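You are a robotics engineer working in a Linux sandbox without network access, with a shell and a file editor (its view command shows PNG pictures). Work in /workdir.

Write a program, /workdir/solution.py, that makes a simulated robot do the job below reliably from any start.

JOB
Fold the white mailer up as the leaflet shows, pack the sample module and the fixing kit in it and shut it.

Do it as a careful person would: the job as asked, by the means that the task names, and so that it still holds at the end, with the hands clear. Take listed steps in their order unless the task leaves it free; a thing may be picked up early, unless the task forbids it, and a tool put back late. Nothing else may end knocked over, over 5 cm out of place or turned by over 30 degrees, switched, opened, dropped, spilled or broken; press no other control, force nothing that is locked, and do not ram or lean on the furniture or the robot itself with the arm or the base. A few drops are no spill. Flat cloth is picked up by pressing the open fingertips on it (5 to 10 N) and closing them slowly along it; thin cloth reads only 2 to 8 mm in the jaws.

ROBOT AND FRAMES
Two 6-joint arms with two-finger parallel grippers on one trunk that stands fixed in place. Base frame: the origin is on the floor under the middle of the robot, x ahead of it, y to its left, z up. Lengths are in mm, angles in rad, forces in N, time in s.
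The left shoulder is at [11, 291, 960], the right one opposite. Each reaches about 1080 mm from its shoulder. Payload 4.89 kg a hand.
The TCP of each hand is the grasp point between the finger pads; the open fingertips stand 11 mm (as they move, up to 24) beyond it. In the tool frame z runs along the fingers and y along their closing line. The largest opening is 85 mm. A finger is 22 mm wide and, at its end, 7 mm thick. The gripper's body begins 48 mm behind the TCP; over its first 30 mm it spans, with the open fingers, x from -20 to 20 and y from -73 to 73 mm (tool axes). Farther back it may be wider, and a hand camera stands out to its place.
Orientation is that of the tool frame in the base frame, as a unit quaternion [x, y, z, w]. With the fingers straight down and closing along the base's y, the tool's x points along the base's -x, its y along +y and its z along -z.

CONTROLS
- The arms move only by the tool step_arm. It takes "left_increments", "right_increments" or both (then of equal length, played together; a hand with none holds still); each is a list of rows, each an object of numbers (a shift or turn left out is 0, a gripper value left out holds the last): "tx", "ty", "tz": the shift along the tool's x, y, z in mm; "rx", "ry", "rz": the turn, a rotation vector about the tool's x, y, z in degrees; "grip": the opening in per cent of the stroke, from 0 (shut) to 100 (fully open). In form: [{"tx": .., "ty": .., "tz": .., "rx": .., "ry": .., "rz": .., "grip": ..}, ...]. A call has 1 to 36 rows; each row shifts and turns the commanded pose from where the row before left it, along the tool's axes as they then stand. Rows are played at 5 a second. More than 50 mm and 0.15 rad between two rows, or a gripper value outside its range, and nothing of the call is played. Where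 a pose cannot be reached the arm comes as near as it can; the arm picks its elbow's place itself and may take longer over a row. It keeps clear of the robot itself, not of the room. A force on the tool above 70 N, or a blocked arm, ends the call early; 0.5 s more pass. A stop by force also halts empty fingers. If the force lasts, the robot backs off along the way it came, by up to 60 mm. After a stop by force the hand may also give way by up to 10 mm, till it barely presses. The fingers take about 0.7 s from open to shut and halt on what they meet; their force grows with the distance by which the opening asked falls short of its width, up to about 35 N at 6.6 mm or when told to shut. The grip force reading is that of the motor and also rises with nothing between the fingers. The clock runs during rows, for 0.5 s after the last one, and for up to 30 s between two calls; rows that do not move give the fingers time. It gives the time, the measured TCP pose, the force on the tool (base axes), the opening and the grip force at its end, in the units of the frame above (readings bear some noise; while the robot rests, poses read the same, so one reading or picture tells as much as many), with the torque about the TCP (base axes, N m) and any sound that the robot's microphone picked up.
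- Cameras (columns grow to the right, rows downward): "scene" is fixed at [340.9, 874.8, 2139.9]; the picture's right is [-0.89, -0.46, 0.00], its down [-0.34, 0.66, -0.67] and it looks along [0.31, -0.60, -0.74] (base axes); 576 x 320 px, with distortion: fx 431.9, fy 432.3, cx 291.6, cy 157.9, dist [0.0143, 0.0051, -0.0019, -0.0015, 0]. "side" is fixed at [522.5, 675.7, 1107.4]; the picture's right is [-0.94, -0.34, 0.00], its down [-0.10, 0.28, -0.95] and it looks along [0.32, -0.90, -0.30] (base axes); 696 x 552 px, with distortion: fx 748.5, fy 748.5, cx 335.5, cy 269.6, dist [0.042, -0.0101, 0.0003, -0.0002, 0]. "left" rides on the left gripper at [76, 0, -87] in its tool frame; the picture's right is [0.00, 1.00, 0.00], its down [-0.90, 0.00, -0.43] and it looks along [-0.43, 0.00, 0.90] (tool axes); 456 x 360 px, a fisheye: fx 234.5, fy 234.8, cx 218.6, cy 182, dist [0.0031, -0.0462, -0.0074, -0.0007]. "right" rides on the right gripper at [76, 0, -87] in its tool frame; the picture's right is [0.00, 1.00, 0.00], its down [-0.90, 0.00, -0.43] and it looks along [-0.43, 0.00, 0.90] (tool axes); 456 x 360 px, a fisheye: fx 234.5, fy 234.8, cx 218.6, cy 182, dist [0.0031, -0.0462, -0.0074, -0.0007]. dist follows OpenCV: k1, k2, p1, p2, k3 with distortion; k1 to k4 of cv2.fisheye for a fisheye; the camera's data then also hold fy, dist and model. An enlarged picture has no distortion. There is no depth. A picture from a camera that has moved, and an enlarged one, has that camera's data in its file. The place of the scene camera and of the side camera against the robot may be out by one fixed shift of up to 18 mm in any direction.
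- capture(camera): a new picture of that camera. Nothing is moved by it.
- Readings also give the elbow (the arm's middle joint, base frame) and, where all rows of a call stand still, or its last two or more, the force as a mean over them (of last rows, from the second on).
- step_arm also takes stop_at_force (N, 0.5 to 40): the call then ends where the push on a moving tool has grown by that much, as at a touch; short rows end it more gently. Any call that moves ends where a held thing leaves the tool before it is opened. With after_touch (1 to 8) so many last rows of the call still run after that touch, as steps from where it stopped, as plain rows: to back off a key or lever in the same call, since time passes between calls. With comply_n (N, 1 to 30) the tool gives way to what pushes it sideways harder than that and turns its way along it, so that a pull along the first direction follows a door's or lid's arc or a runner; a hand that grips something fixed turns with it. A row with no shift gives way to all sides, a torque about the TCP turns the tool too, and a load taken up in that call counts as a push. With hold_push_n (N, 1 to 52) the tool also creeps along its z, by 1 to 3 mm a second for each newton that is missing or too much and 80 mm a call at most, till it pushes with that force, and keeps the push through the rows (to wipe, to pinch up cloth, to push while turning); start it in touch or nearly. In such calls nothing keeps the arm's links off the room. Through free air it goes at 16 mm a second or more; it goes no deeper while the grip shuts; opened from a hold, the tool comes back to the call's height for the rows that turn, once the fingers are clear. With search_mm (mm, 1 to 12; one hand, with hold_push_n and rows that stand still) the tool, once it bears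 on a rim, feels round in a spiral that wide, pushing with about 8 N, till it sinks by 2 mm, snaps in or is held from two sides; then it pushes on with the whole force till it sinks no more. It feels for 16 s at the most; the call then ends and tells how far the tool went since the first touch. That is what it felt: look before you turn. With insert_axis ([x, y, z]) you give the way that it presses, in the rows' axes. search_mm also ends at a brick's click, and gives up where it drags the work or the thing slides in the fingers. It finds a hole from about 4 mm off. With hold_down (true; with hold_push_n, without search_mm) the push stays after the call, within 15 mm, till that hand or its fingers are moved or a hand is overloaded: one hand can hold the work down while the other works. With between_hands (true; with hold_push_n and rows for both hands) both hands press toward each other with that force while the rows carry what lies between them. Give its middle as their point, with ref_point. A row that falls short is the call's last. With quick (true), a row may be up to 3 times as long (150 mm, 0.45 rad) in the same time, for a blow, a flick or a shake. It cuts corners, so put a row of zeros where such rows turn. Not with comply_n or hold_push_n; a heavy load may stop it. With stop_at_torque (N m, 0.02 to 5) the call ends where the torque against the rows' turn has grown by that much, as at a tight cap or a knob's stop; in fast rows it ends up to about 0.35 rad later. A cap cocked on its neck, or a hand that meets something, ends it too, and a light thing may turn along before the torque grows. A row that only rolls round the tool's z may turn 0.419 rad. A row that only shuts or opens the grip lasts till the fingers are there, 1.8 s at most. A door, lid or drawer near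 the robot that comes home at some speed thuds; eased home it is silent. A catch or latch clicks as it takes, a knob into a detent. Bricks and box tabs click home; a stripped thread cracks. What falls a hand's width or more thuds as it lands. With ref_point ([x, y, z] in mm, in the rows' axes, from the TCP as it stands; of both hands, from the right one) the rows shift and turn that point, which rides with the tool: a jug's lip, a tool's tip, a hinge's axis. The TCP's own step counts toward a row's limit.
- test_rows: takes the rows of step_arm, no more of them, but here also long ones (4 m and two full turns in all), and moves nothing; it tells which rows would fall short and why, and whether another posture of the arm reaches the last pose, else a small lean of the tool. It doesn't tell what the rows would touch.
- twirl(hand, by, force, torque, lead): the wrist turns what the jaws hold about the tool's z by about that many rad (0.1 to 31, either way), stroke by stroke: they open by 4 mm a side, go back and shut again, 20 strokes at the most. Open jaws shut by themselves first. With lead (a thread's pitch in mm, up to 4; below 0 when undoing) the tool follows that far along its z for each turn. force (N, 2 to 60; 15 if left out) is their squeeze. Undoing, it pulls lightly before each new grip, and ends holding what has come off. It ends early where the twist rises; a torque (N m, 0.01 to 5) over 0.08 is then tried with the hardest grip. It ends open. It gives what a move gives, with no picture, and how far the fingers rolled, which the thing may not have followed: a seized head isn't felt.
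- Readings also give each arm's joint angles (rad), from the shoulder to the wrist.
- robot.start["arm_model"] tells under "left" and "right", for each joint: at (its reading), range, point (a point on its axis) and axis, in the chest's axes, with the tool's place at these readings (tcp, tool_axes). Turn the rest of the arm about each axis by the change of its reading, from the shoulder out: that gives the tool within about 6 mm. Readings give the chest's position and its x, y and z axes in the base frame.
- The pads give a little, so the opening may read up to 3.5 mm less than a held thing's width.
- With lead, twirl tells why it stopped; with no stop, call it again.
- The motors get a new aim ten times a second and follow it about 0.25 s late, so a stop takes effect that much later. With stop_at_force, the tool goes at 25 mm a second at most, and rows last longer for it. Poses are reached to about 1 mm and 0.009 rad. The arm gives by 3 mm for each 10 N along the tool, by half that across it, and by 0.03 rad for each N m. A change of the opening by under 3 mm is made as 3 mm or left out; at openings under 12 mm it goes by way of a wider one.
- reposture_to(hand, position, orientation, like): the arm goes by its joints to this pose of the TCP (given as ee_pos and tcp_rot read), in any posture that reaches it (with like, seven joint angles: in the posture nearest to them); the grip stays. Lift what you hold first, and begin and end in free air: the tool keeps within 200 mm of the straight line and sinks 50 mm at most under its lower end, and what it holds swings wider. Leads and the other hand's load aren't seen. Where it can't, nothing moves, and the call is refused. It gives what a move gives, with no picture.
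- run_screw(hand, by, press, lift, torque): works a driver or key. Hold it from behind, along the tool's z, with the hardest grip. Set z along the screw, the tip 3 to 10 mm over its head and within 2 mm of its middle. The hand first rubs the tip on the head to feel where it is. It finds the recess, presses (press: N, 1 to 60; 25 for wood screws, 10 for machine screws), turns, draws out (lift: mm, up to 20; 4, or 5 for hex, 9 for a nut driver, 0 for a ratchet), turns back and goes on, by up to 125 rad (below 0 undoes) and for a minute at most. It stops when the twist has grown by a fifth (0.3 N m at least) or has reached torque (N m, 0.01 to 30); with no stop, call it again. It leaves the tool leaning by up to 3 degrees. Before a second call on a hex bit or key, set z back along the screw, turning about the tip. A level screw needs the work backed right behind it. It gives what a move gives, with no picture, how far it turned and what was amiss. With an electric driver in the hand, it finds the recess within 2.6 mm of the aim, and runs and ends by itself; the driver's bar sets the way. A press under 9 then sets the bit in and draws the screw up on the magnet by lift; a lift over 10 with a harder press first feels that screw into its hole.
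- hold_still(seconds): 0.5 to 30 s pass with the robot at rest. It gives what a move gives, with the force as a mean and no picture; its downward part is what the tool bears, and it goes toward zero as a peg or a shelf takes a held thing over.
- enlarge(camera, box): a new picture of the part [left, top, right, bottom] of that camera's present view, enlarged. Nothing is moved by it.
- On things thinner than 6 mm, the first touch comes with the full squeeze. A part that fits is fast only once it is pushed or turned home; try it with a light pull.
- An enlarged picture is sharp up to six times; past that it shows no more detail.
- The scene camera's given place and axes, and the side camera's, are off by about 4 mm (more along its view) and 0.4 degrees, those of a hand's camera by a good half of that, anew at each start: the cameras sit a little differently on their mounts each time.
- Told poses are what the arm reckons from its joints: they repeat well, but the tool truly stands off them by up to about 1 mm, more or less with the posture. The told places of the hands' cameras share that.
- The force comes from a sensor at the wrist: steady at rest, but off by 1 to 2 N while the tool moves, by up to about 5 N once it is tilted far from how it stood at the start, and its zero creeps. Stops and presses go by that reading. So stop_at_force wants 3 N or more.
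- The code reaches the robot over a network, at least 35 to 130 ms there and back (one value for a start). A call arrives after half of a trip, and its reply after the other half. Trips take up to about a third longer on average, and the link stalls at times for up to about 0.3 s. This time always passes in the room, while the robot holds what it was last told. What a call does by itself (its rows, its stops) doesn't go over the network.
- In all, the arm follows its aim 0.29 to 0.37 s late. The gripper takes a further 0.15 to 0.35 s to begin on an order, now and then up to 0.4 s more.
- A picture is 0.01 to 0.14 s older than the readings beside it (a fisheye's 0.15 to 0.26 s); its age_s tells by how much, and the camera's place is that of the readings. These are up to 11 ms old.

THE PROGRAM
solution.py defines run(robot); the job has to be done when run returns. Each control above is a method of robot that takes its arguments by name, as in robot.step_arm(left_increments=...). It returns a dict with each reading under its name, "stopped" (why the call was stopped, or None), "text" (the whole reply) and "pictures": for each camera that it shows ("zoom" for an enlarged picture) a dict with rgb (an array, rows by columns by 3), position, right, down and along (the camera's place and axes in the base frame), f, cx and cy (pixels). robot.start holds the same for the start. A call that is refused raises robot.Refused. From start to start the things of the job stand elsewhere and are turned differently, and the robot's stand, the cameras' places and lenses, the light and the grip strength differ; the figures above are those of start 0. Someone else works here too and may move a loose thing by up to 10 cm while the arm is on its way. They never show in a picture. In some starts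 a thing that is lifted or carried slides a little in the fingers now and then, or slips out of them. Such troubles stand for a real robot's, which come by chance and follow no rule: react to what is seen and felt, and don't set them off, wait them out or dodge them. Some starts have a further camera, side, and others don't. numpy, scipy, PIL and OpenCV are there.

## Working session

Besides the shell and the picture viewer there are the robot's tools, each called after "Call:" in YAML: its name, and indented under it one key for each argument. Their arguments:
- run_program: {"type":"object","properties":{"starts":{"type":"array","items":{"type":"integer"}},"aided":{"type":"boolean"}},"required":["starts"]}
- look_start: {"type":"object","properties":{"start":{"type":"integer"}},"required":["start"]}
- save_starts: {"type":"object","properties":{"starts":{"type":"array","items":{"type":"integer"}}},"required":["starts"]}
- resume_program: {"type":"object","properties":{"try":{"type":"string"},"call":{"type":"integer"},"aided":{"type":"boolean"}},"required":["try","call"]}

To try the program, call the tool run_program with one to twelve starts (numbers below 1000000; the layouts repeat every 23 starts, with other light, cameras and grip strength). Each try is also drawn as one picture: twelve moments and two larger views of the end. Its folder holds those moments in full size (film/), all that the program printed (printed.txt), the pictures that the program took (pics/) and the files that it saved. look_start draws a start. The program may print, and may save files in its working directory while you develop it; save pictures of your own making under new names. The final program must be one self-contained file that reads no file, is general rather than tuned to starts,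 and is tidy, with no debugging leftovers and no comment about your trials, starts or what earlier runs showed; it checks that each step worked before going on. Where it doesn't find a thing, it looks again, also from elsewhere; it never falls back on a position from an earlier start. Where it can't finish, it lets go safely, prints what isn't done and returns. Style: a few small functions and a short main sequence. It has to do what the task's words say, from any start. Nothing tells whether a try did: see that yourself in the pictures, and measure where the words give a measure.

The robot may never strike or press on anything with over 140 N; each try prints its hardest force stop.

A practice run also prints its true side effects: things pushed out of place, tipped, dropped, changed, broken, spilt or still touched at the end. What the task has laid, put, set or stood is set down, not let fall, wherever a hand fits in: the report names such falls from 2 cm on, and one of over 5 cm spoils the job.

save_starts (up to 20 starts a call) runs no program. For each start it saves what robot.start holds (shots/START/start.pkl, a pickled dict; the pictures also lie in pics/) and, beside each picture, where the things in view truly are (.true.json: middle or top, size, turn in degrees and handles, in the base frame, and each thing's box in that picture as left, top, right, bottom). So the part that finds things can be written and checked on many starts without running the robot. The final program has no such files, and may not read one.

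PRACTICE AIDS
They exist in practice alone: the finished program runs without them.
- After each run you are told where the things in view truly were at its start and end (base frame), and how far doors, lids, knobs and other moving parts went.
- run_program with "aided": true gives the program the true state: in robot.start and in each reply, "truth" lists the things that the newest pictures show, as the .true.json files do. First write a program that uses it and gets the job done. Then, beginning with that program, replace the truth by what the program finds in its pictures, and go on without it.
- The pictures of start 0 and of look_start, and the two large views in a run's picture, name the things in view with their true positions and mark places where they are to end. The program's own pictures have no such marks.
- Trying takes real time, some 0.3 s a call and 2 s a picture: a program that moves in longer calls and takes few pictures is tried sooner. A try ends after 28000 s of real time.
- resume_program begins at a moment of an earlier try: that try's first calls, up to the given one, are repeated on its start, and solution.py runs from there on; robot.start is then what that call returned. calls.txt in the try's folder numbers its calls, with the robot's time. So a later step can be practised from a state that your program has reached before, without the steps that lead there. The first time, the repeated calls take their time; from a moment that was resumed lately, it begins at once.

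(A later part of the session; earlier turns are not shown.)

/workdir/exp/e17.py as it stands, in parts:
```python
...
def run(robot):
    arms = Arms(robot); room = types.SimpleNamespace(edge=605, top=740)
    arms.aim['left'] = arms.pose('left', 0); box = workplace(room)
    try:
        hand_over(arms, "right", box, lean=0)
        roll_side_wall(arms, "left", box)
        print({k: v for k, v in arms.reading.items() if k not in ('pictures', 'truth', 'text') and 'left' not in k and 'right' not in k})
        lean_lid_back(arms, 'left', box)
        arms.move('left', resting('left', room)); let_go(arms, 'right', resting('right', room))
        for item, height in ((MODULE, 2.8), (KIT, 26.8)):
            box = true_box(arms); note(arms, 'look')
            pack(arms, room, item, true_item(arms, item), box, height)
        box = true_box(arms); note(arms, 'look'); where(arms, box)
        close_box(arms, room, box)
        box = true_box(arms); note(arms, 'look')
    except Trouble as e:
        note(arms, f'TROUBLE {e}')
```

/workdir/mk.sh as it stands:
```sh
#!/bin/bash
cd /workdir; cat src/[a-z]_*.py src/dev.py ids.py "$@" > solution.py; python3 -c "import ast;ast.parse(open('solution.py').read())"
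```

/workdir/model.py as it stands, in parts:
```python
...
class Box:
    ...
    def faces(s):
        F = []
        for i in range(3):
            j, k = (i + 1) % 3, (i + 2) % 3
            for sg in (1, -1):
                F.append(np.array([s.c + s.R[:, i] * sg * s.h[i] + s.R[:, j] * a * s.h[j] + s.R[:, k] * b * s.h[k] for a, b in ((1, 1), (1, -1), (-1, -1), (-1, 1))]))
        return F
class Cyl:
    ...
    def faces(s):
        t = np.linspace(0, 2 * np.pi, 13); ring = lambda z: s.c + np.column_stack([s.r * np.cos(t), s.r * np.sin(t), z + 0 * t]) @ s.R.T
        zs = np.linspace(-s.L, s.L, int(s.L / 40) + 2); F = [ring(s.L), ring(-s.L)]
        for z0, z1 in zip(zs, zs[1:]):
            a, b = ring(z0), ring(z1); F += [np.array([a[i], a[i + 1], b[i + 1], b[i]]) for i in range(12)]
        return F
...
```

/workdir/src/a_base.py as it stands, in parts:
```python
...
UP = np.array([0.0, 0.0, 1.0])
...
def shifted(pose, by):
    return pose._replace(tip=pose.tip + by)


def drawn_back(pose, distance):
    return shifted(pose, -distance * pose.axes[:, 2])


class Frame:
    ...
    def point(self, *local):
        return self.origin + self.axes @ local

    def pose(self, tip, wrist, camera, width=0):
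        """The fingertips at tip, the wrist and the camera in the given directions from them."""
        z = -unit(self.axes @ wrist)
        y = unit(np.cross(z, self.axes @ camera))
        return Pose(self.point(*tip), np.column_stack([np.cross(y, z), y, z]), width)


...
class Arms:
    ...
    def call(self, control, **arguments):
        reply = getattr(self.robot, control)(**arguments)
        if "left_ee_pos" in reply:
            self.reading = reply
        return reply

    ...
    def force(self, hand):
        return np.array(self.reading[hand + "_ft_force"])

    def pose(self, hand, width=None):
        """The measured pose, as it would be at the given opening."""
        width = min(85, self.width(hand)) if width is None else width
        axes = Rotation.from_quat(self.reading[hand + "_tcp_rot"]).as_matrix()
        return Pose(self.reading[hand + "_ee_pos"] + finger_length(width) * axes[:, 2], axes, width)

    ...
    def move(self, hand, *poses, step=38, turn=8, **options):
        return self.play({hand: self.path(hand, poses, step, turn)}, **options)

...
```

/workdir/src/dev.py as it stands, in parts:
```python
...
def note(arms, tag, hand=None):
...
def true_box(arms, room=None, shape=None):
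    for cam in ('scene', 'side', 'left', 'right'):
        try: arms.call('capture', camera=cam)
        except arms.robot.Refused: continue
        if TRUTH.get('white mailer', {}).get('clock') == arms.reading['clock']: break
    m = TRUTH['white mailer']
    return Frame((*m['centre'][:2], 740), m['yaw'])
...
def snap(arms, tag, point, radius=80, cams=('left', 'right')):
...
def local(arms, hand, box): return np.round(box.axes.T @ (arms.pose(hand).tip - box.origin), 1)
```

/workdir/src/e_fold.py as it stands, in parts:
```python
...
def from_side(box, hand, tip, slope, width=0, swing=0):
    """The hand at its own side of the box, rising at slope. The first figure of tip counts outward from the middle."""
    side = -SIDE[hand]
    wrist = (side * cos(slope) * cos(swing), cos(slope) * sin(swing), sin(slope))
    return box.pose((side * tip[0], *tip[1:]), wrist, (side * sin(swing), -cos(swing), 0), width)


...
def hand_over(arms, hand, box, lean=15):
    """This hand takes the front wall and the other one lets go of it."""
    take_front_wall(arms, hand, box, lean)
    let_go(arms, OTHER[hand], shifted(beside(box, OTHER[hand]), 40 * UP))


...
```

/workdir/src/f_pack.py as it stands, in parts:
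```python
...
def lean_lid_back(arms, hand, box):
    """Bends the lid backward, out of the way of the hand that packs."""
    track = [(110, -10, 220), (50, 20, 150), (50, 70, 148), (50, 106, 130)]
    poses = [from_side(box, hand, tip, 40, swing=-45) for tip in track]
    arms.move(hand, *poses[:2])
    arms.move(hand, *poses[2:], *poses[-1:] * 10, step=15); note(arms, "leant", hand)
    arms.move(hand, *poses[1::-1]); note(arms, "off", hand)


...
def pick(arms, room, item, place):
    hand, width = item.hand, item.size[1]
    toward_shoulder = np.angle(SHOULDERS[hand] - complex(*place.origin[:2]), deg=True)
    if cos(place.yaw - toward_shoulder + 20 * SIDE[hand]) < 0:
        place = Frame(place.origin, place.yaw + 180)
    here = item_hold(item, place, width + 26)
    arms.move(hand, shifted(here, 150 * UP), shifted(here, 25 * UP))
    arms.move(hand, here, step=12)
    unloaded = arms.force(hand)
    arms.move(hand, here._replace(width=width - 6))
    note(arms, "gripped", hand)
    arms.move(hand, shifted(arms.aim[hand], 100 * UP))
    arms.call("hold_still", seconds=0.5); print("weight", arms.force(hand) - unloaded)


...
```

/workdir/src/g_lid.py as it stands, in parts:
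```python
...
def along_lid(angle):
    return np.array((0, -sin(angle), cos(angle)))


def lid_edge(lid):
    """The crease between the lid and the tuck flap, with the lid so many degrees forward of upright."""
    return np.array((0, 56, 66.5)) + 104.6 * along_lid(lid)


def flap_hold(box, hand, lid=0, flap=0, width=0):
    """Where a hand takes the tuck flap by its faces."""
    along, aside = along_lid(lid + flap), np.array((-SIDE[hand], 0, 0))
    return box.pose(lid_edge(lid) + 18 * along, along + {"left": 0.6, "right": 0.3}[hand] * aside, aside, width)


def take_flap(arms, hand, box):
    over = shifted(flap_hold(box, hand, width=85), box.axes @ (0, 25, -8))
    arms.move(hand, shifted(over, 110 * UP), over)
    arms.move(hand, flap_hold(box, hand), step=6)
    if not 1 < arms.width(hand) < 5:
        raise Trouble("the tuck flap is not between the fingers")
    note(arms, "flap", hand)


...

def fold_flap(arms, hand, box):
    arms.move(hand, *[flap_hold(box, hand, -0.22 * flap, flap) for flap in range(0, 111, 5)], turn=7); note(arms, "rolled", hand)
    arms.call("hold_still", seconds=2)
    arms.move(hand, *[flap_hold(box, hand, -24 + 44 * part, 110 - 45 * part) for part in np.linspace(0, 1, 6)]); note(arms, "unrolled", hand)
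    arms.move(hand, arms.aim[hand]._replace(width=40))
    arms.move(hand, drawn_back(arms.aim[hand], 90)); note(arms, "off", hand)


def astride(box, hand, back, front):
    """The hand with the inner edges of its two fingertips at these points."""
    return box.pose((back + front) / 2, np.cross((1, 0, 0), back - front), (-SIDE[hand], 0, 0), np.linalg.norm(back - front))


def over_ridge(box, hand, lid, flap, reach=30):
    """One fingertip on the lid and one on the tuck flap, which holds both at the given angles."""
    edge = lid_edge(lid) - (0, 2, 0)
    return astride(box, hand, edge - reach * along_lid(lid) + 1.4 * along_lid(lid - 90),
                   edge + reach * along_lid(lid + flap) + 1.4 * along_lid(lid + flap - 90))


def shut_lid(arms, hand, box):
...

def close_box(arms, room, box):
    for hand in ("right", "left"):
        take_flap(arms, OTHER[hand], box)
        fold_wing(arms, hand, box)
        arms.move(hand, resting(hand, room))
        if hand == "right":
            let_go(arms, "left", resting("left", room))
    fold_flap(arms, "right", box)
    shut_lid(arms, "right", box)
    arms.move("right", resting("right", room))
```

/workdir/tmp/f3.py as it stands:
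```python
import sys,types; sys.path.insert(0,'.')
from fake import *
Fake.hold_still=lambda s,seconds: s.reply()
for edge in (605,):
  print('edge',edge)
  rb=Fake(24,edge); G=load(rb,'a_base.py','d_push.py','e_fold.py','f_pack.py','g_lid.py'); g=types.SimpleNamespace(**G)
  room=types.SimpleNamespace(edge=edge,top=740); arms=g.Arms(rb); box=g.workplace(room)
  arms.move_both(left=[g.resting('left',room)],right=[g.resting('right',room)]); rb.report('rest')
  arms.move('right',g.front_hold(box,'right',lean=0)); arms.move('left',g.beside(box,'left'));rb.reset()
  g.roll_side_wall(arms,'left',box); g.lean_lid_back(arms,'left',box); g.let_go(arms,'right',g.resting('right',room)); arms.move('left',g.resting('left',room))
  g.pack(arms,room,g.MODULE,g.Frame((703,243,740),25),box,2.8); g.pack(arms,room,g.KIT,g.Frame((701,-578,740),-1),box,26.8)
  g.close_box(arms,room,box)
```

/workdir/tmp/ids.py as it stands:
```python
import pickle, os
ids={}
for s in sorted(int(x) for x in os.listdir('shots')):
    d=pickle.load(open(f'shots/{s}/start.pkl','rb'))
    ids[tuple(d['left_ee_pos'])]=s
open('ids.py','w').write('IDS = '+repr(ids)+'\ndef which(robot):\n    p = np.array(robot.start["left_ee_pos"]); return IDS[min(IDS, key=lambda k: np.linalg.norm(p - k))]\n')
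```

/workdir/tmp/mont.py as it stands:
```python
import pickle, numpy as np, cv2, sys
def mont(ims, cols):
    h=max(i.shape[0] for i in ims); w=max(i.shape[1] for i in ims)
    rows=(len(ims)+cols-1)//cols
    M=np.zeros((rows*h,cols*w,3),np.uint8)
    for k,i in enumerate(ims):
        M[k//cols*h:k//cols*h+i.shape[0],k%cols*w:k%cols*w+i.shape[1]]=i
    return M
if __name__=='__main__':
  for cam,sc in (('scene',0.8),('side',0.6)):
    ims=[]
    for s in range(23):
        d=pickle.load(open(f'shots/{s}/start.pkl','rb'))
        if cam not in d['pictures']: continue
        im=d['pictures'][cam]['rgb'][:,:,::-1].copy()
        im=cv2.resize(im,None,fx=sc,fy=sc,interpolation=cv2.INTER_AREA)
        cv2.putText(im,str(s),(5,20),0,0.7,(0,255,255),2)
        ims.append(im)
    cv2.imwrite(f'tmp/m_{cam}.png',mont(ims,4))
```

Call:
resume_program:
  try: "034_start24"
  call: 134
  aided: true

```text
start 24: the program ran to its end; ended at 499 s after 82 calls; force stops 0; side effects: none; picture: runs/035_start24/film.png
truly, at the start (base frame, mm): white mailer middle [764.0, -138.0, 741.0], turned -90.0 degrees; sample module middle [703.0, 186.0, 752.0], turned 27.0 degrees; white mailer inside top [768.0, -138.0, 743.0], turned -90.0 degrees; fixing kit middle [701.0, -578.0, 749.0], turned -1.0 degrees; white mailer right inner wall middle [763.0, -340.0, 741.0], turned to 0.0 degrees (shut 90.0, open 0.0); white mailer left front ear middle [679.0, -19.0, 741.0], turned to -0.0 degrees (shut 90.0, open 0.0); white mailer right wall top middle [763.0, -305.0, 741.0], turned to 0.0 degrees (shut 90.0, open 0.0); white mailer right front ear middle [678.0, -257.0, 741.0], turned to -0.0 degrees (shut 90.0, open 0.0); white mailer left inner wall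 middle [765.0, 64.0, 741.0], turned to 0.0 degrees (shut 90.0, open 0.0); white mailer left wall top middle [765.0, 29.0, 741.0], turned to 0.0 degrees (shut 90.0, open 0.0); white mailer right outer wall middle [763.0, -269.0, 741.0], turned to -0.0 degrees (shut 90.0, open 0.0); white mailer left outer wall middle [764.0, -7.0, 741.0], turned to -0.0 degrees (shut 90.0, open 0.0)
truly, at the end (base frame, mm): white mailer middle [781.0, -101.0, 741.0], turned -90.0 degrees; sample module middle [772.0, -101.0, 755.0], turned -91.0 degrees; white mailer inside top [785.0, -101.0, 743.0], turned -90.0 degrees; fixing kit middle [776.0, -99.0, 776.0], turned 90.0 degrees; white mailer right lid wing middle [804.0, -189.0, 854.0], turned to 86.9 degrees (shut 90.0, open 0.0); white mailer left lid wing middle [804.0, -13.0, 854.0], turned to 86.8 degrees (shut 90.0, open 0.0); white mailer right wall top middle [781.0, -196.0, 807.0], turned to 81.5 degrees (shut 90.0, open 0.0); white mailer left wall top middle [782.0, -6.0, 807.0], turned to 80.2 degrees (shut 90.0, open 0.0); white mailer right outer wall middle [781.0, -199.0, 774.0], turned to 89.6 degrees (shut 90.0, open 0.0); white mailer tuck flap middle [795.0, -101.0, 926.0], turned to 47.0 degrees (shut 90.0, open 0.0); white mailer left outer wall middle [782.0, -2.0, 774.0], turned to 89.6 degrees (shut 90.0, open 0.0); white mailer right inner wall middle [781.0, -192.0, 776.0], turned to 97.8 degrees (shut 90.0, open 0.0); white mailer left inner wall middle [782.0, -9.0, 776.0], turned to 99.1 degrees (shut 90.0, open 0.0)
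truly, parts that move: white mailer right inner wall turns from 90 (shut) to 0 (open) degrees: 0 at the start, 0 to 99.3 on the way, 97.8 at the end; white mailer left front ear turns from 90 (shut) to 0 (open) degrees: -0 at the start, -27.4 to 169.5 on the way, 89.5 at the end; white mailer right wall top turns from 90 (shut) to 0 (open) degrees: 0 at the start, 0 to 99.3 on the way, 81.5 at the end; white mailer right front ear turns from 90 (shut) to 0 (open) degrees: -0 at the start, -27.4 to 167.8 on the way, 89.5 at the end; white mailer left inner wall turns from 90 (shut) to 0 (open) degrees: 0 at the start, 0 to 109.6 on the way, 99.1 at the end; white mailer left wall top turns from 90 (shut) to 0 (open) degrees: 0 at the start, 0 to 99.3 on the way, 80.2 at the end; white mailer right outer wall turns from 90 (shut) to 0 (open) degrees: -0 at the start, -0.9 to 90.4 on the way, 89.6 at the end; white mailer left outer wall turns from 90 (shut) to 0 (open) degrees: -0 at the start, -0 to 90.4 on the way, 89.6 at the end
ed F=1,-1,0 w=3.0 F=90 B=88 lo=40 ro=90 rt=81 ri=98 lfe=87 rfe=90 lbe=85 rbe=90 (721,-100,742;-90,0) 
#6 84 F=0,0,2 w=47.5 L=3 lo=77 lt=3 li=3 lfe=89 lbe=88 (722,-101,742;-90,0) ?B,L
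#7 over F=0,1,2 w=47.5 lo=90 lt=43 li=13 lbe=90 (722,-101,742;-91,0) ?B,L
#8 down F=0,0,3 w=47.9 lt=99 li=28 ?B,L
#9 31 F=0,-2,2 w=31.5 li=57 (721,-100,742;-90,0) ?B,L
#10 17 F=0,-3,-1 w=18.6 lt=79 li=90 (722,-100,742;-90,0) ?B,L
#11 12 F=0,-2,-3 w=11.8 lt=70 li=108 (722,-99,743;-90,1) ?B,L
#12 pinch F=0,1,-1 w=9.1 li=110 (722,-100,742;-90,0) ?B,L
#14 up F=0,0,0 w=29.6 lt=78 li=102 (721,-100,742;-90,0) ?lo,lfe,lbe
{'stopped': None, 'clock': 349.1, 'chest position': [-0.1, -0.1, 960.0], 'chest axes': [[1.0, 0.0, 0.0], [0.0, 1.0, 0.0], [0.0, 0.0, 1.0]]}
#16 leant F=-4,-3,4 w=0.0 B=83 L=-29 (722,-101,742;-91,1) ?lo,li,lfe
#17 off F=-1,-2,2 w=0.0 B=88 L=-12 (721,-100,742;-90,0) ?lo,lbe
#21 look  (721,-100,741;-90,0) ?F,B,L
#26 gripped F=0,0,0 w=54.0 ?ro,ri,rfe,rbe
weight [-0.3  0.3 -2.8]
#29 above F=0,0,-2 w=54.0 ?lfe,rfe,lbe,rbe
#30 low F=0,0,-1 w=54.0 ?lbe
#31 down True [-0.6 -1.   4.6] F=0,0,-1 w=54.0 (722,-100,742;-90,0) ?L
#33 let go F=0,0,-1 w=62.3 (726,-101,741;-90,0) ?lbe
#35 look  ?F,B,L
#40 gripped F=0,0,0 w=38.0 ?F,B,L,lbe
weight [ 0.1  0.7 -1.5]
#43 above F=0,0,0 w=38.0 ?lfe,rfe,lbe,rbe
#44 low F=1,0,0 w=38.0 ?lbe
#45 down True [0.5 1.5 1.9] F=1,0,2 w=38.0 ?lbe
#47 let go F=0,0,0 w=46.0 lt=79 ?lfe,rfe,lbe,rbe
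#49 look  ?F,B,L,lbe
sample module [-0. -3. 15.] -90.0 True
fixing kit [-2.  1. 36.] 90.0 True
#53 flap F=1,0,1 w=2.7 B=90 L=-4 T=2 li=100 (727,-100,743;-90,2) ?lfe,rfe,lbe,rbe
#56 folded F=0,-3,-3 w=0.0 L=-6 T=4 rw=162 (724,-99,743;-90,2) ?lfe,rfe,lbe,rbe
#57 left F=2,-1,-2 w=0.0 rw=87 (725,-100,743;-90,2) ?lfe,rfe,lbe,rbe
#62 flap F=2,1,-2 w=2.7 L=-4 (726,-100,742;-90,1) ?lfe,rfe,lbe,rbe
#65 folded F=-2,-2,2 w=0.0 lw=163 (723,-101,742;-90,0) ?lfe,rfe,lbe,rbe
#66 left F=0,-3,2 w=0.0 lw=87 ?lfe,rfe,lbe,rbe
#68 rolled F=-1,0,12 w=2.7 L=7 T=80 (781,-101,742;-90,0) ?lfe,rfe,lbe,rbe
#70 unrolled F=2,-1,1 w=2.7 L=28 T=43 (780,-101,753;-90,13) ?lfe,rfe,lbe,rbe
#72 off F=1,-1,-2 w=39.9 L=8 (781,-101,741;-90,0) ?lfe,rfe,lbe,rbe
#74 35,85 F=-1,0,3 w=45.6 B=88 L=7 T=90 (781,-101,742;-90,1) ?lfe,rfe,lbe,rbe
#75 55,115 F=0,1,0 w=35.7 L=10 T=47 (781,-101,741;-90,0) ?lfe,rfe,lbe,rbe
#76 69,108 F=1,0,0 w=38.8 ?lfe,rfe,lbe,rbe
#77 93 F=0,1,0 w=60.4 ?lfe,rfe,lbe,rbe
#79 eased F=0,1,0 w=60.4 ?lfe,rfe,lbe,rbe
#80 off F=1,0,-1 w=60.4 ?lfe,rfe,lbe,rbe
#82 look  ?F,B,L,lfe,rfe,lbe,rbe
```

```bash
cd /workdir && grep -n "heard\|note" runs/035_start24/printed.txt; head -3 runs/035_start24/printed.txt | cut -c1-150; sed -n '135,148p' runs/035_start24/calls.txt | tr '\n' ';'; sed -n '183,206p' runs/035_start24/calls.txt | tr '\n' ';'
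```

```text
#2 gripped F=1,-1,0 w=3.0 F=90 B=88 lo=40 ro=90 rt=81 ri=98 lfe=87 rfe=90 lbe=85 rbe=90 (721,-100,742;-90,0) 
#6 84 F=0,0,2 w=47.5 L=3 lo=77 lt=3 li=3 lfe=89 lbe=88 (722,-101,742;-90,0) ?B,L
#7 over F=0,1,2 w=47.5 lo=90 lt=43 li=13 lbe=90 (722,-101,742;-91,0) ?B,L
135 323.4 s step_arm;136 325.1 s step_arm;137 326.6 s step_arm;138 330.4 s step_arm;139 332.3 s step_arm;140 335.2 s step_arm;141 337.4 s step_arm;142 339.7 s step_arm;143 341.6 s step_arm;144 342.9 s step_arm;145 344.5 s step_arm;146 346.0 s step_arm;147 347.5 s step_arm;148 349.1 s step_arm;183 412.9 s capture;184 413.0 s capture;185 413.1 s capture;186 416.9 s step_arm;187 418.6 s step_arm;188 421.8 s step_arm;189 423.5 s step_arm;190 428.8 s step_arm;191 431.2 s step_arm;192 433.7 s step_arm;193 435.2 s step_arm;194 439.2 s step_arm;195 443.0 s step_arm;196 444.7 s step_arm;197 447.1 s step_arm;198 448.6 s step_arm;199 453.9 s step_arm;200 456.2 s step_arm;201 458.8 s step_arm;202 464.1 s step_arm;203 466.7 s hold_still;204 468.6 s step_arm;205 470.2 s step_arm;206 471.5 s step_arm;
```

View /workdir/runs/035_start24/film.png

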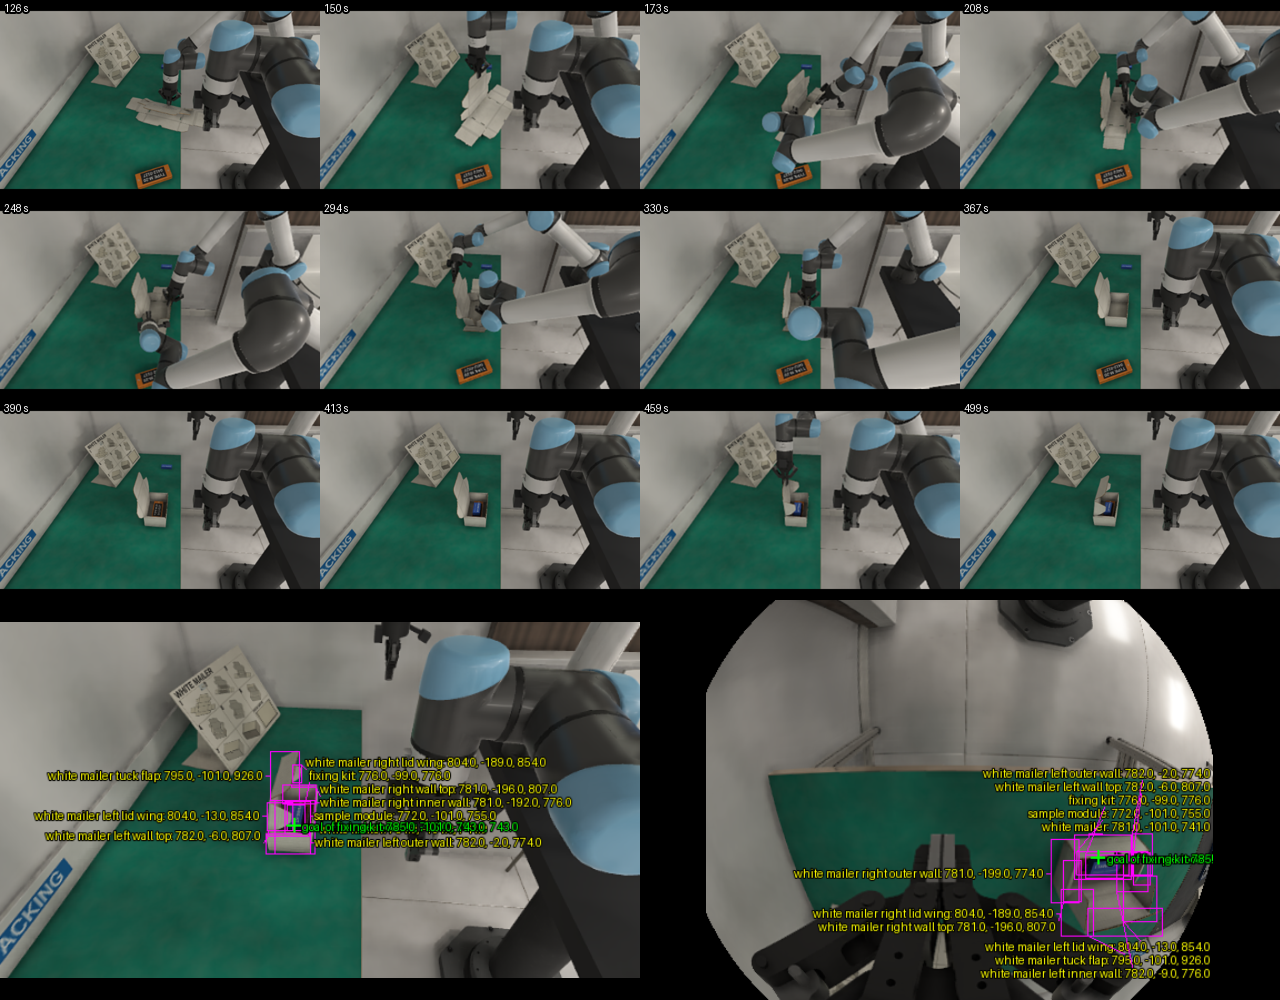

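```bash
cd /workdir && python3 - <<'E'
s=open('src/g_lid.py').read()
s=s.replace('''def flap_hold(box, hand, lid=0, flap=0, width=0):
    """Where a hand takes the tuck flap by its faces."""''','''def flap_hold(box, hand, lid=0, flap=0, width=0, press=4):
    """Where a hand takes the tuck flap by its faces, pressing the box down through the lid."""''')
s=s.replace("lid_edge(lid) + 18 * along,","lid_edge(lid) - press * along_lid(lid) + 18 * along,")
s=s.replace("flap_hold(box, hand, width=85), box.axes @ (0, 25, -8))","flap_hold(box, hand, width=85), box.axes @ (0, 30, -4))")
s=s.replace("    arms.move(hand, flap_hold(box, hand), step=6)\n","    arms.move(hand, flap_hold(box, hand, press=0), step=6)\n")
s=s.replace('''    note(arms, "flap", hand)''','''    arms.move(hand, flap_hold(box, hand))
    note(arms, "flap", hand)''')
s=s.replace("-24 + 44 * part, 110 - 45 * part","-24 + 50 * part, 110 - 52 * part")
s=s.replace("np.linspace(0, 1, 6)]); note","np.linspace(0, 1, 9)]); note")
s=s.replace('''    shut_lid(arms, "right", box)
''','''    box = true_box(arms); note(arms, "look")
    shut_lid(arms, "right", box)
''')
open('src/g_lid.py','w').write(s)
s=open('src/f_pack.py').read()
s=s.replace("(50, 106, 130)","(50, 120, 120)")
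s=s.replace('''
    arms.call("hold_still", seconds=0.5); print("weight", arms.force(hand) - unloaded)''','').replace("    unloaded = arms.force(hand)\n","")
open('src/f_pack.py','w').write(s)
s=open('exp/e17.py').read()
a=s.index('        hand_over('); b=s.index('        lean_lid_back')
s=s[:a]+'''        h = 'left'
        top = from_side(box, h, (93, -5, 74), 90)
        arms.move(h, shifted(top, 40 * UP), top)
        for z in (68, 66, 64, 62, 60):
            arms.move(h, from_side(box, h, (93, -5, z), 90), step=2); SHOWN.pop('lt', 0); SHOWN.pop('li', 0); note(arms, f'{z} {local(arms, h, box)}', h)
        arms.call('hold_still', seconds=4)
        arms.move(h, shifted(top, 60 * UP)); SHOWN.pop('lt', 0); note(arms, 'up', h)
'''+s[b:]
open('exp/e18.py','w').write(s)
E
./mk.sh exp/e18.py
```

```text
(no output)
```

Call:
resume_program:
  try: "035_start24"
  call: 148
  aided: true

```text
start 24: the program ran to its end; ended at 515 s after 77 calls; force stops 0; side effects: none; picture: runs/036_start24/film.png
truly, at the start (base frame, mm): white mailer middle [764.0, -138.0, 741.0], turned -90.0 degrees; sample module middle [703.0, 186.0, 752.0], turned 27.0 degrees; white mailer inside top [768.0, -138.0, 743.0], turned -90.0 degrees; fixing kit middle [701.0, -578.0, 749.0], turned -1.0 degrees; white mailer right inner wall middle [763.0, -340.0, 741.0], turned to 0.0 degrees (shut 90.0, open 0.0); white mailer left front ear middle [679.0, -19.0, 741.0], turned to -0.0 degrees (shut 90.0, open 0.0); white mailer right wall top middle [763.0, -305.0, 741.0], turned to 0.0 degrees (shut 90.0, open 0.0); white mailer right front ear middle [678.0, -257.0, 741.0], turned to -0.0 degrees (shut 90.0, open 0.0); white mailer left inner wall middle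 [765.0, 64.0, 741.0], turned to 0.0 degrees (shut 90.0, open 0.0); white mailer left wall top middle [765.0, 29.0, 741.0], turned to 0.0 degrees (shut 90.0, open 0.0); white mailer right outer wall middle [763.0, -269.0, 741.0], turned to -0.0 degrees (shut 90.0, open 0.0); white mailer left outer wall middle [764.0, -7.0, 741.0], turned to -0.0 degrees (shut 90.0, open 0.0)
truly, at the end (base frame, mm): white mailer middle [758.0, -100.0, 741.0], turned -91.0 degrees; sample module middle [756.0, -100.0, 755.0], turned -92.0 degrees; white mailer inside top [762.0, -100.0, 743.0], turned -91.0 degrees; fixing kit middle [759.0, -101.0, 776.0], turned 87.0 degrees; white mailer right lid wing middle [759.0, -188.0, 831.0], turned to 88.0 degrees (shut 90.0, open 0.0); white mailer left lid wing middle [763.0, -12.0, 831.0], turned to 88.0 degrees (shut 90.0, open 0.0); white mailer right wall top middle [756.0, -195.0, 807.0], turned to 81.6 degrees (shut 90.0, open 0.0); white mailer left wall top middle [760.0, -5.0, 807.0], turned to 80.4 degrees (shut 90.0, open 0.0); white mailer tuck flap middle [719.0, -99.0, 874.0], turned to 74.0 degrees (shut 90.0, open 0.0); white mailer right outer wall middle [756.0, -198.0, 774.0], turned to 89.6 degrees (shut 90.0, open 0.0); white mailer left outer wall middle [760.0, -1.0, 774.0], turned to 89.6 degrees (shut 90.0, open 0.0); white mailer right inner wall middle [756.0, -191.0, 776.0], turned to 97.7 degrees (shut 90.0, open 0.0); white mailer left inner wall middle [760.0, -8.0, 776.0], turned to 98.9 degrees (shut 90.0, open 0.0)
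truly, parts that move: white mailer right inner wall turns from 90 (shut) to 0 (open) degrees: 0 at the start, 0 to 98.1 on the way, 97.7 at the end; white mailer left front ear turns from 90 (shut) to 0 (open) degrees: -0 at the start, -0 to 90 on the way, 89.5 at the end; white mailer right wall top turns from 90 (shut) to 0 (open) degrees: 0 at the start, 0 to 81.6 on the way, 81.6 at the end; white mailer right front ear turns from 90 (shut) to 0 (open) degrees: -0 at the start, -0 to 89.5 on the way, 89.5 at the end; white mailer left inner wall turns from 90 (shut) to 0 (open) degrees: 0 at the start, 0 to 109.6 on the way, 98.9 at the end; white mailer left wall top turns from 90 (shut) to 0 (open) degrees: 0 at the start, 0 to 99.3 on the way, 80.4 at the end; white mailer right outer wall turns from 90 (shut) to 0 (open) degrees: -0 at the start, -0 to 89.6 on the way, 89.6 at the end; white mailer left outer wall turns from 90 (shut) to 0 (open) degrees: -0 at the start, -0 to 90.4 on the way, 89.6 at the end
#2 68 [-92.9  -4.5  68. ] F=0,-1,1 w=29.6 F=90 L=3 lo=90 lt=78 li=101 ro=90 rt=81 ri=98 lfe=90 rfe=90 lbe=90 (721,-100,742;-90,0) 
#3 66 [-92.9  -4.5  66.2] F=0,0,0 w=29.6 lt=78 li=101 
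#4 64 [-92.9  -4.6  64.1] F=0,0,1 w=29.6 lt=78 li=101 
#5 62 [-93.1  -4.7  62.5] F=0,0,0 w=29.6 lt=78 li=101 
#6 60 [-93.   -4.6  60.4] F=0,0,0 w=29.6 lt=78 li=101 
#8 up F=0,0,0 w=29.6 B=88 lt=79 ?lfe,lbe
#10 leant F=-4,-3,4 w=29.6 B=83 L=-45 (722,-101,742;-91,1) ?lo,lfe
#11 off F=-1,-3,2 w=29.6 B=88 L=-22 (721,-100,742;-90,0) ?lbe
#15 look  (721,-100,741;-90,0) ?F,B,L
#20 gripped F=0,0,0 w=54.0 ?ro,ri,rfe
#22 above F=0,0,-2 w=54.0 ?lfe,rfe,lbe
#23 low F=0,0,-1 w=54.0 
#24 down True [ 0.5 -0.3  6. ] F=0,0,-1 w=54.0 (721,-101,742;-90,1) 
#26 let go F=0,0,0 w=62.3 (725,-100,741;-91,0) 
#28 look  ?F,B,L
#33 gripped F=0,0,0 w=38.0 ?F,B,L,rfe
#35 above F=0,0,0 w=38.0 ?lfe,rfe,lbe
#36 low F=1,0,0 w=38.0 ?rfe
#37 down True [-0.3 -0.   0.3] F=1,0,1 w=38.0 ?rfe
#39 let go F=0,0,-1 w=46.0 ?rfe
#41 look  ?F,B,L,rfe
sample module [ 1. -1. 15.] -90.0 True
fixing kit [ 2.  0. 36.] 89.0 True
#46 flap F=1,-1,5 w=2.7 B=91 L=-4 T=2 (725,-100,741;-90,0) ?lfe,rfe,lbe
#49 folded F=0,-3,-2 w=0.0 rw=158 (725,-99,741;-91,0) ?lfe,rfe,lbe
#50 left F=2,-1,-2 w=0.0 rw=85 ?lfe,rfe,lbe
#56 flap F=2,0,4 w=2.7 (726,-99,741;-91,0) ?lfe,rfe,lbe
#59 folded F=-2,-1,3 w=0.0 lw=162 (725,-100,741;-91,0) ?lfe,rfe,lbe
#60 left F=0,-3,2 w=0.0 lw=86 ?lfe,rfe,lbe
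#62 rolled F=3,-1,9 w=2.7 B=90 L=-21 T=108 (729,-99,741;-91,0) ?lfe,rfe,lbe
#64 unrolled F=1,0,5 w=2.7 B=91 L=25 T=59 ?lfe,rfe,lbe
#66 off F=2,-1,-2 w=39.9 L=3 T=60 ?lfe,rfe,lbe
#67 look  ?lfe,rfe,lbe
#69 35,85 F=-3,-1,10 w=48.6 L=17 T=100 li=99 (729,-99,742;-91,0) ?lfe,rfe,lbe
#70 55,115 F=-3,-1,7 w=38.0 L=33 T=121 rw=87 (729,-99,741;-91,0) ?lfe,rfe,lbe
#71 69,108 F=-4,-1,6 w=37.2 B=89 L=47 T=128 lw=88 (729,-99,742;-91,0) ?lfe,rfe,lbe
   #72 note: heard: click, click
#72 93 F=-4,-1,7 w=60.8 B=86 L=79 T=120 lt=80 rw=89 (736,-99,756;-91,15) ?lfe,rfe,lbe
#74 eased F=-2,0,1 w=60.4 B=88 L=56 T=112 (758,-100,741;-91,0) ?lfe,rfe,lbe
#75 off F=1,0,0 w=60.8 L=42 T=74 ?lfe,rfe,lbe
#77 look  ?F,B,L,lfe,rfe,lbe
```

```bash
cd /workdir && python3 - <<'E'
s=open('src/g_lid.py').read()
a=s.index('def fold_flap'); b=s.index('def astride')
s=s[:a]+'''def fold_flap(arms, hand, box):
    for start, end in (((0, 0), (-10, 95)), ((-10, 95), (33, 52))):
        arms.move(hand, *[flap_hold(box, hand, *angles) for angles in np.linspace(start, end, 16)])
        arms.call("hold_still", seconds=2); note(arms, "rolled", hand)
    arms.move(hand, flap_hold(box, hand, 20, 52, 40, press=0))
    arms.move(hand, drawn_back(arms.aim[hand], 90)); note(arms, "off", hand)


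'''+s[b:]
a=s.index('def over_ridge'); b=s.index('def close_box')
s=s[:a]+'''def on_lid(lid, reach):
    """A point of the lid's outer face, that far from the tuck flap's crease."""
    return lid_edge(lid) - (0, 2, 0) - reach * along_lid(lid) + 1.4 * along_lid(lid - 90)


def on_flap(lid, flap):
    return lid_edge(lid) - (0, 2, 0) + 30 * along_lid(lid + flap) + 1.4 * along_lid(lid + flap - 90)


def shut_lid(arms, hand, box):
    """One fingertip on the lid and one on the tuck flap bring the flap in; then the first presses the lid home."""
    over = astride(box, hand, np.array((0, 58, 195)), np.array((0, 0, 195)))
    tuck = [astride(box, hand, np.array((0, 44, 158)), on_flap(20, 92))]
    tuck += [astride(box, hand, on_lid(lid, reach), on_flap(lid, flap))
             for lid, flap, reach in ((28, 102, 22), (38, 109, 27), (47, 113, 30), (55, 114, 30), (62, 112, 30), (69, 108, 30))]
    press = [astride(box, hand, on_lid(lid, 30), on_lid(lid, 30) - 60 * along_lid(-75)) for lid in (76, 84, 93)]
    arms.move(hand, shifted(over, 70 * UP), over)
    arms.move(hand, tuck[0], step=10); note(arms, "20,92", hand)
    arms.move(hand, *tuck[1:3], step=10, turn=6); note(arms, "38,109", hand)
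    arms.move(hand, *tuck[3:5], step=8, turn=6); note(arms, "55,114", hand)
    arms.move(hand, *tuck[5:], step=6, turn=4); note(arms, "69,108", hand)
    arms.move(hand, *press, step=6, turn=4); note(arms, "93", hand)
    arms.call("hold_still", seconds=6)
    arms.move(hand, shifted(arms.aim[hand], 15 * UP), step=4); note(arms, "eased", hand)
    arms.move(hand, shifted(arms.aim[hand], 130 * UP)); note(arms, "off", hand)


'''+s[b:]
open('src/g_lid.py','w').write(s)
s=open('exp/e18.py').read()
s=s.replace("arms.aim['left'] = arms.pose('left', 0); ","")
s=s.replace("arms.move(h, shifted(top, 40 * UP), top)","arms.move(h, shifted(top, 40 * UP)); arms.move(h, top)")
s=s.replace("        box = true_box(arms); note(arms, 'look')\n    except","        arms.call('hold_still', seconds=10); note(arms, 'later')\n        snap(arms, 'end', box.point(0, 0, 40), 130, ('side', 'scene'))\n    except")
open('exp/e18.py','w').write(s)
E
./mk.sh exp/e18.py; python3 - <<'E'
s=open('/workdir/tmp/f3.py').read().replace("g=types.SimpleNamespace(**G)","G['true_box']=lambda a: box; g=types.SimpleNamespace(**G)"); open('/workdir/tmp/f3.py','w').write(s)
E
python3 tmp/f3.py
```

```text
edge 605
15s row52 down hands(31.0, 'coupler-', 'block')
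16s row58 31 hands(31.6, 'coupler-', 'block')
128s row463 rolled joint(19, 'j4', 'r')
```

Call:
resume_program:
  try: "035_start24"
  call: 148
  aided: true

```text
start 24: the program ran to its end; ended at 528 s after 84 calls; force stops 0; side effects: none; picture: runs/037_start24/film.png
truly, at the start (base frame, mm): white mailer middle [764.0, -138.0, 741.0], turned -90.0 degrees; sample module middle [703.0, 186.0, 752.0], turned 27.0 degrees; white mailer inside top [768.0, -138.0, 743.0], turned -90.0 degrees; fixing kit middle [701.0, -578.0, 749.0], turned -1.0 degrees; white mailer right inner wall middle [763.0, -340.0, 741.0], turned to 0.0 degrees (shut 90.0, open 0.0); white mailer left front ear middle [679.0, -19.0, 741.0], turned to -0.0 degrees (shut 90.0, open 0.0); white mailer right wall top middle [763.0, -305.0, 741.0], turned to 0.0 degrees (shut 90.0, open 0.0); white mailer right front ear middle [678.0, -257.0, 741.0], turned to -0.0 degrees (shut 90.0, open 0.0); white mailer left inner wall middle [765.0, 64.0, 741.0], turned to 0.0 degrees (shut 90.0, open 0.0); white mailer left wall top middle [765.0, 29.0, 741.0], turned to 0.0 degrees (shut 90.0, open 0.0); white mailer right outer wall middle [763.0, -269.0, 741.0], turned to -0.0 degrees (shut 90.0, open 0.0); white mailer left outer wall middle [764.0, -7.0, 741.0], turned to -0.0 degrees (shut 90.0, open 0.0)
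truly, at the end (base frame, mm): white mailer middle [734.0, -101.0, 741.0], turned -89.0 degrees; sample module middle [729.0, -102.0, 755.0], turned -89.0 degrees; white mailer inside top [738.0, -101.0, 743.0], turned -89.0 degrees; fixing kit middle [732.0, -100.0, 776.0], turned 90.0 degrees; white mailer right wall top middle [735.0, -196.0, 807.0], turned to 81.8 degrees (shut 90.0, open 0.0); white mailer left wall top middle [733.0, -6.0, 807.0], turned to 84.3 degrees (shut 90.0, open 0.0); white mailer right front ear middle [704.0, -197.0, 773.0], turned to 89.5 degrees (shut 90.0, open 0.0); white mailer right outer wall middle [735.0, -200.0, 774.0], turned to 89.6 degrees (shut 90.0, open 0.0); white mailer left outer wall middle [732.0, -3.0, 774.0], turned to 89.6 degrees (shut 90.0, open 0.0); white mailer right lid wing middle [735.0, -188.0, 781.0], turned to 89.1 degrees (shut 90.0, open 0.0); white mailer left lid wing middle [733.0, -14.0, 781.0], turned to 89.1 degrees (shut 90.0, open 0.0); white mailer right inner wall middle [735.0, -192.0, 776.0], turned to 97.5 degrees (shut 90.0, open 0.0); white mailer left inner wall middle [733.0, -10.0, 775.0], turned to 95.1 degrees (shut 90.0, open 0.0)
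truly, parts that move: white mailer right inner wall turns from 90 (shut) to 0 (open) degrees: 0 at the start, 0 to 98.1 on the way, 97.5 at the end; white mailer left front ear turns from 90 (shut) to 0 (open) degrees: -0 at the start, -0 to -0 on the way, -0 at the end; white mailer right wall top turns from 90 (shut) to 0 (open) degrees: 0 at the start, 0 to 81.8 on the way, 81.8 at the end; white mailer right front ear turns from 90 (shut) to 0 (open) degrees: -0 at the start, -0 to 89.5 on the way, 89.5 at the end; white mailer left inner wall turns from 90 (shut) to 0 (open) degrees: 0 at the start, 0 to 101.6 on the way, 95.1 at the end; white mailer left wall top turns from 90 (shut) to 0 (open) degrees: 0 at the start, 0 to 84.3 on the way, 84.3 at the end; white mailer right outer wall turns from 90 (shut) to 0 (open) degrees: -0 at the start, -0 to 89.6 on the way, 89.6 at the end; white mailer left outer wall turns from 90 (shut) to 0 (open) degrees: -0 at the start, -0 to 90.4 on the way, 89.6 at the end
#3 68 [-93.3  -4.9  68.4] F=0,0,1 w=0.0 F=90 B=88 L=3 lo=90 lt=80 li=100 ro=90 rt=81 ri=98 rbe=90 (721,-100,742;-90,0) 
   #4 note: heard: click, click
#4 66 [-93.2  -4.9  68.1] F=-1,0,4 w=0.0 lt=81 li=99 
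#5 64 [-92.9  -4.9  68. ] F=-2,0,8 w=0.0 lt=81 li=99 
#6 62 [-92.5  -4.8  67.8] F=-3,1,12 w=0.0 lt=81 li=98 
#7 60 [-92.5  -4.8  67.6] F=-3,0,14 w=0.0 lt=82 li=97 
#9 up F=0,0,0 w=0.0 lt=84 li=95 
#11 leant F=-4,-2,3 w=0.0 B=84 L=-44 (722,-101,742;-91,1) 
#12 off F=-1,-2,2 w=0.0 B=89 L=-22 (721,-100,742;-90,0) 
#16 look  (721,-100,741;-90,0) ?F,B,L
#21 gripped F=0,-1,0 w=54.0 ?rbe
#23 above F=0,0,-2 w=54.0 ?rbe
#24 low F=0,0,-1 w=54.0 ?rbe
#25 down True [ 0.1 -0.4  7.4] F=0,0,-1 w=54.0 (721,-100,743;-90,1) ?rbe
#27 let go F=0,0,0 w=62.3 (727,-102,741;-89,0) ?rbe
#29 look  ?F,B,L,rbe
#34 gripped F=0,0,0 w=38.0 ?F,B,L,rbe
#36 above F=0,0,0 w=38.0 ?rbe
#37 low F=1,0,0 w=38.0 ?rbe
#38 down True [-0.4 -0.2  0.2] F=0,0,1 w=38.0 ?rbe
#40 let go F=1,0,0 w=46.7 ?rbe
#42 look  ?F,B,L,rbe
sample module [-0.1 -3.  15. ] -88.0 True
fixing kit [-1.  0. 36.] 91.0 True
#47 flap F=1,-1,4 w=2.7 B=91 L=-4 T=3 (727,-101,741;-89,0) ?rbe
#50 folded F=0,-3,-2 w=0.0 rw=161 (726,-100,741;-89,0) ?rbe
#51 left F=2,-2,-2 w=0.0 rw=86 ?rbe
#57 flap F=2,1,3 w=2.7 (727,-101,742;-89,0) ?rbe
#60 folded F=-2,-2,3 w=0.0 lw=162 (727,-101,741;-89,0) ?rbe
#61 left F=0,-3,2 w=0.0 lw=86 ?rbe
#64 rolled F=2,-1,5 w=2.7 L=-8 T=93 (734,-101,741;-89,0) ?rbe
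#66 rolled F=1,-1,3 w=2.7 L=32 T=52 (733,-101,741;-89,0) ?rbe
#68 off F=1,0,-2 w=39.9 L=10 ?rbe
#69 look  ?rbe
#71 20,92 F=-1,0,4 w=55.5 L=18 T=87 ?rbe
#72 38,109 F=-1,0,5 w=36.5 L=36 T=104 rw=88 (734,-101,741;-89,0) ?rbe
#73 55,114 F=-3,1,4 w=35.7 L=52 T=110 lw=88 ?rbe
#74 69,108 F=-1,1,3 w=36.9 L=66 T=107 ?rbe
#75 93 F=0,0,3 w=60.8 L=90 T=90 rw=89 ?rbe
#77 eased F=1,0,0 w=60.4 ?rbe
#78 off F=1,0,-1 w=60.4 ?rbe
#80 later  ?F,B,L,T,rbe
```

View /workdir/runs/037_start24/snaps.png

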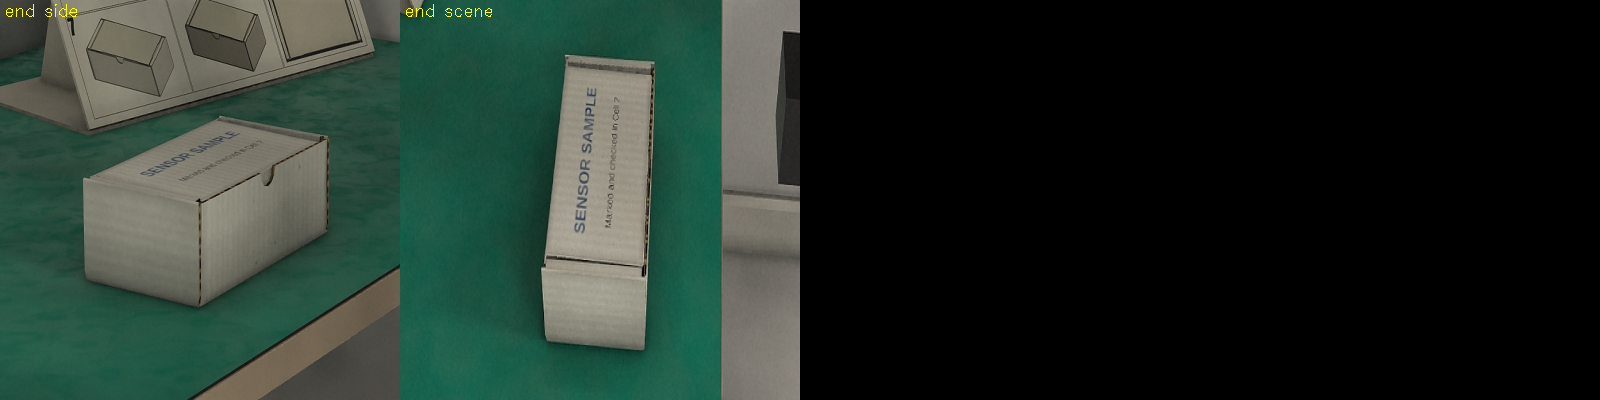

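```bash
cd /workdir && cp -r src src_ok037; ls runs/037_start24/pics | head -30 | tr '\n' ' '; ls runs/037_start24/pics | wc -l; cat runs/037_start24/pics/$(ls runs/037_start24/pics | grep json | head -1) | head -c 900; cat lib.py | grep -n "def " ; cat tmp/v1.py | head -40
```

```text
206_scene.json 206_scene.png 207_left.json 207_left.png 208_scene.json 208_scene.png 220_scene.json 220_scene.png 221_right.json 221_right.png 222_scene.json 222_scene.png 234_scene.json 234_scene.png 235_scene.json 235_scene.png 236_side.json 236_side.png 263_scene.json 263_scene.png 276_side.json 276_side.png 277_zoom.json 277_zoom.png 278_scene.json 278_scene.png 279_zoom.json 279_zoom.png 28
{"position": [640.0, 583.2, 1475.0], "right": [-0.9974, -0.0721, 0.0], "down": [-0.048, 0.6646, -0.7457], "along": [0.0538, -0.7437, -0.6663], "f": 318.4, "cx": 291.6, "cy": 157.9, "fy": 318.8, "dist": [0.0143, 0.0051, -0.0019, -0.0015, 0], "model": "radial", "age_s": 0.087}5:def unit(v):
7:def rot(axis, deg):
9:def tool(z, y):
12:def project(pic, P):
28:    def __init__(s, robot):
33:    def note(s, r):
37:    def meas(s, h):
39:    def force(s, h): return np.array(s.last[h + '_ft_force'])
40:    def call(s, name, **kw):
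44:    def play(s, paths, **kw):
69:    def line(s, h, p=None, R=None, g=None, mm=40, deg=8, start=None, n=1):
75:    def go(s, h, p=None, R=None, g=None, mm=40, deg=8, n=1, **kw):
77:    def show(s, h, tag=''):
80:    def zoom(s, cam, P, rad, pic=None):
89:def angles(b, keys=None):
96:def tip_pose(tip, R, off=(0, 0, 24.2)):
99:def facing(z, y, cam):
import sys; sys.path.insert(0,'tmp'); sys.path.insert(0,'.')
from mont import mont
from lib import *
o=pickle.load(open('runs/004_start1/out.pkl','rb'))
def rect(pic,O,A,B,ra,rb,s):
    a=np.arange(ra[0],ra[1],1/s); b=np.arange(rb[0],rb[1],np.sign(rb[1]-rb[0])/s)
    P=O+a[None,:,None]*A+b[:,None,None]*B
    m=project(pic,P).astype(np.float32)
    im=cv2.remap(pic['rgb'][:,:,::-1].copy(),m[...,0],m[...,1],cv2.INTER_CUBIC)
    return im,a,b
def grid(im,a,b,st):
    im=(np.clip((im/255.)**0.6,0,1)*255).astype(np.uint8)
    for v in np.arange(np.ceil(a.min()/st)*st,a.max(),st):
        x=int(np.argmin(abs(a-v))); im[::4,x]=(0,0,255); cv2.putText(im,'%d'%v,(x+1,10),0,.35,(0,255,255),1)
    for v in np.arange(np.ceil(b.min()/st)*st,b.max(),st):
        y=int(np.argmin(abs(b-v))); im[y,::4]=(0,0,255); cv2.putText(im,'%d'%v,(0,y-1),0,.35,(0,255,255),1)
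    return im
if __name__=='__main__':
  ims=[]
  for k in ('x100','x50','x0','y0'):
    pic,(p,R),w=o[k]
    A=R[:,1] if k[0]=='x' else R[:,0]
    im,a,b=rect(pic,p,A,R[:,2],(-110,110),(-170,40),3.2)
    ims.append(grid(im,a,b,20))
  cv2.imwrite('tmp/a.png',mont(ims,2))
  ims=[]
  for k in ('top0','top1','top2'):
    im,a,b=rect(o[k],np.array([764,-138,743.]),np.array([0,-1,0]),np.array([1,0,0]),(-250,250),(300,-130),2)
    ims.append(im)
  cv2.imwrite('tmp/b.png',mont([o[k]['rgb'][:,:,::-1] for k in ('top0','top1','top2')],3))
```

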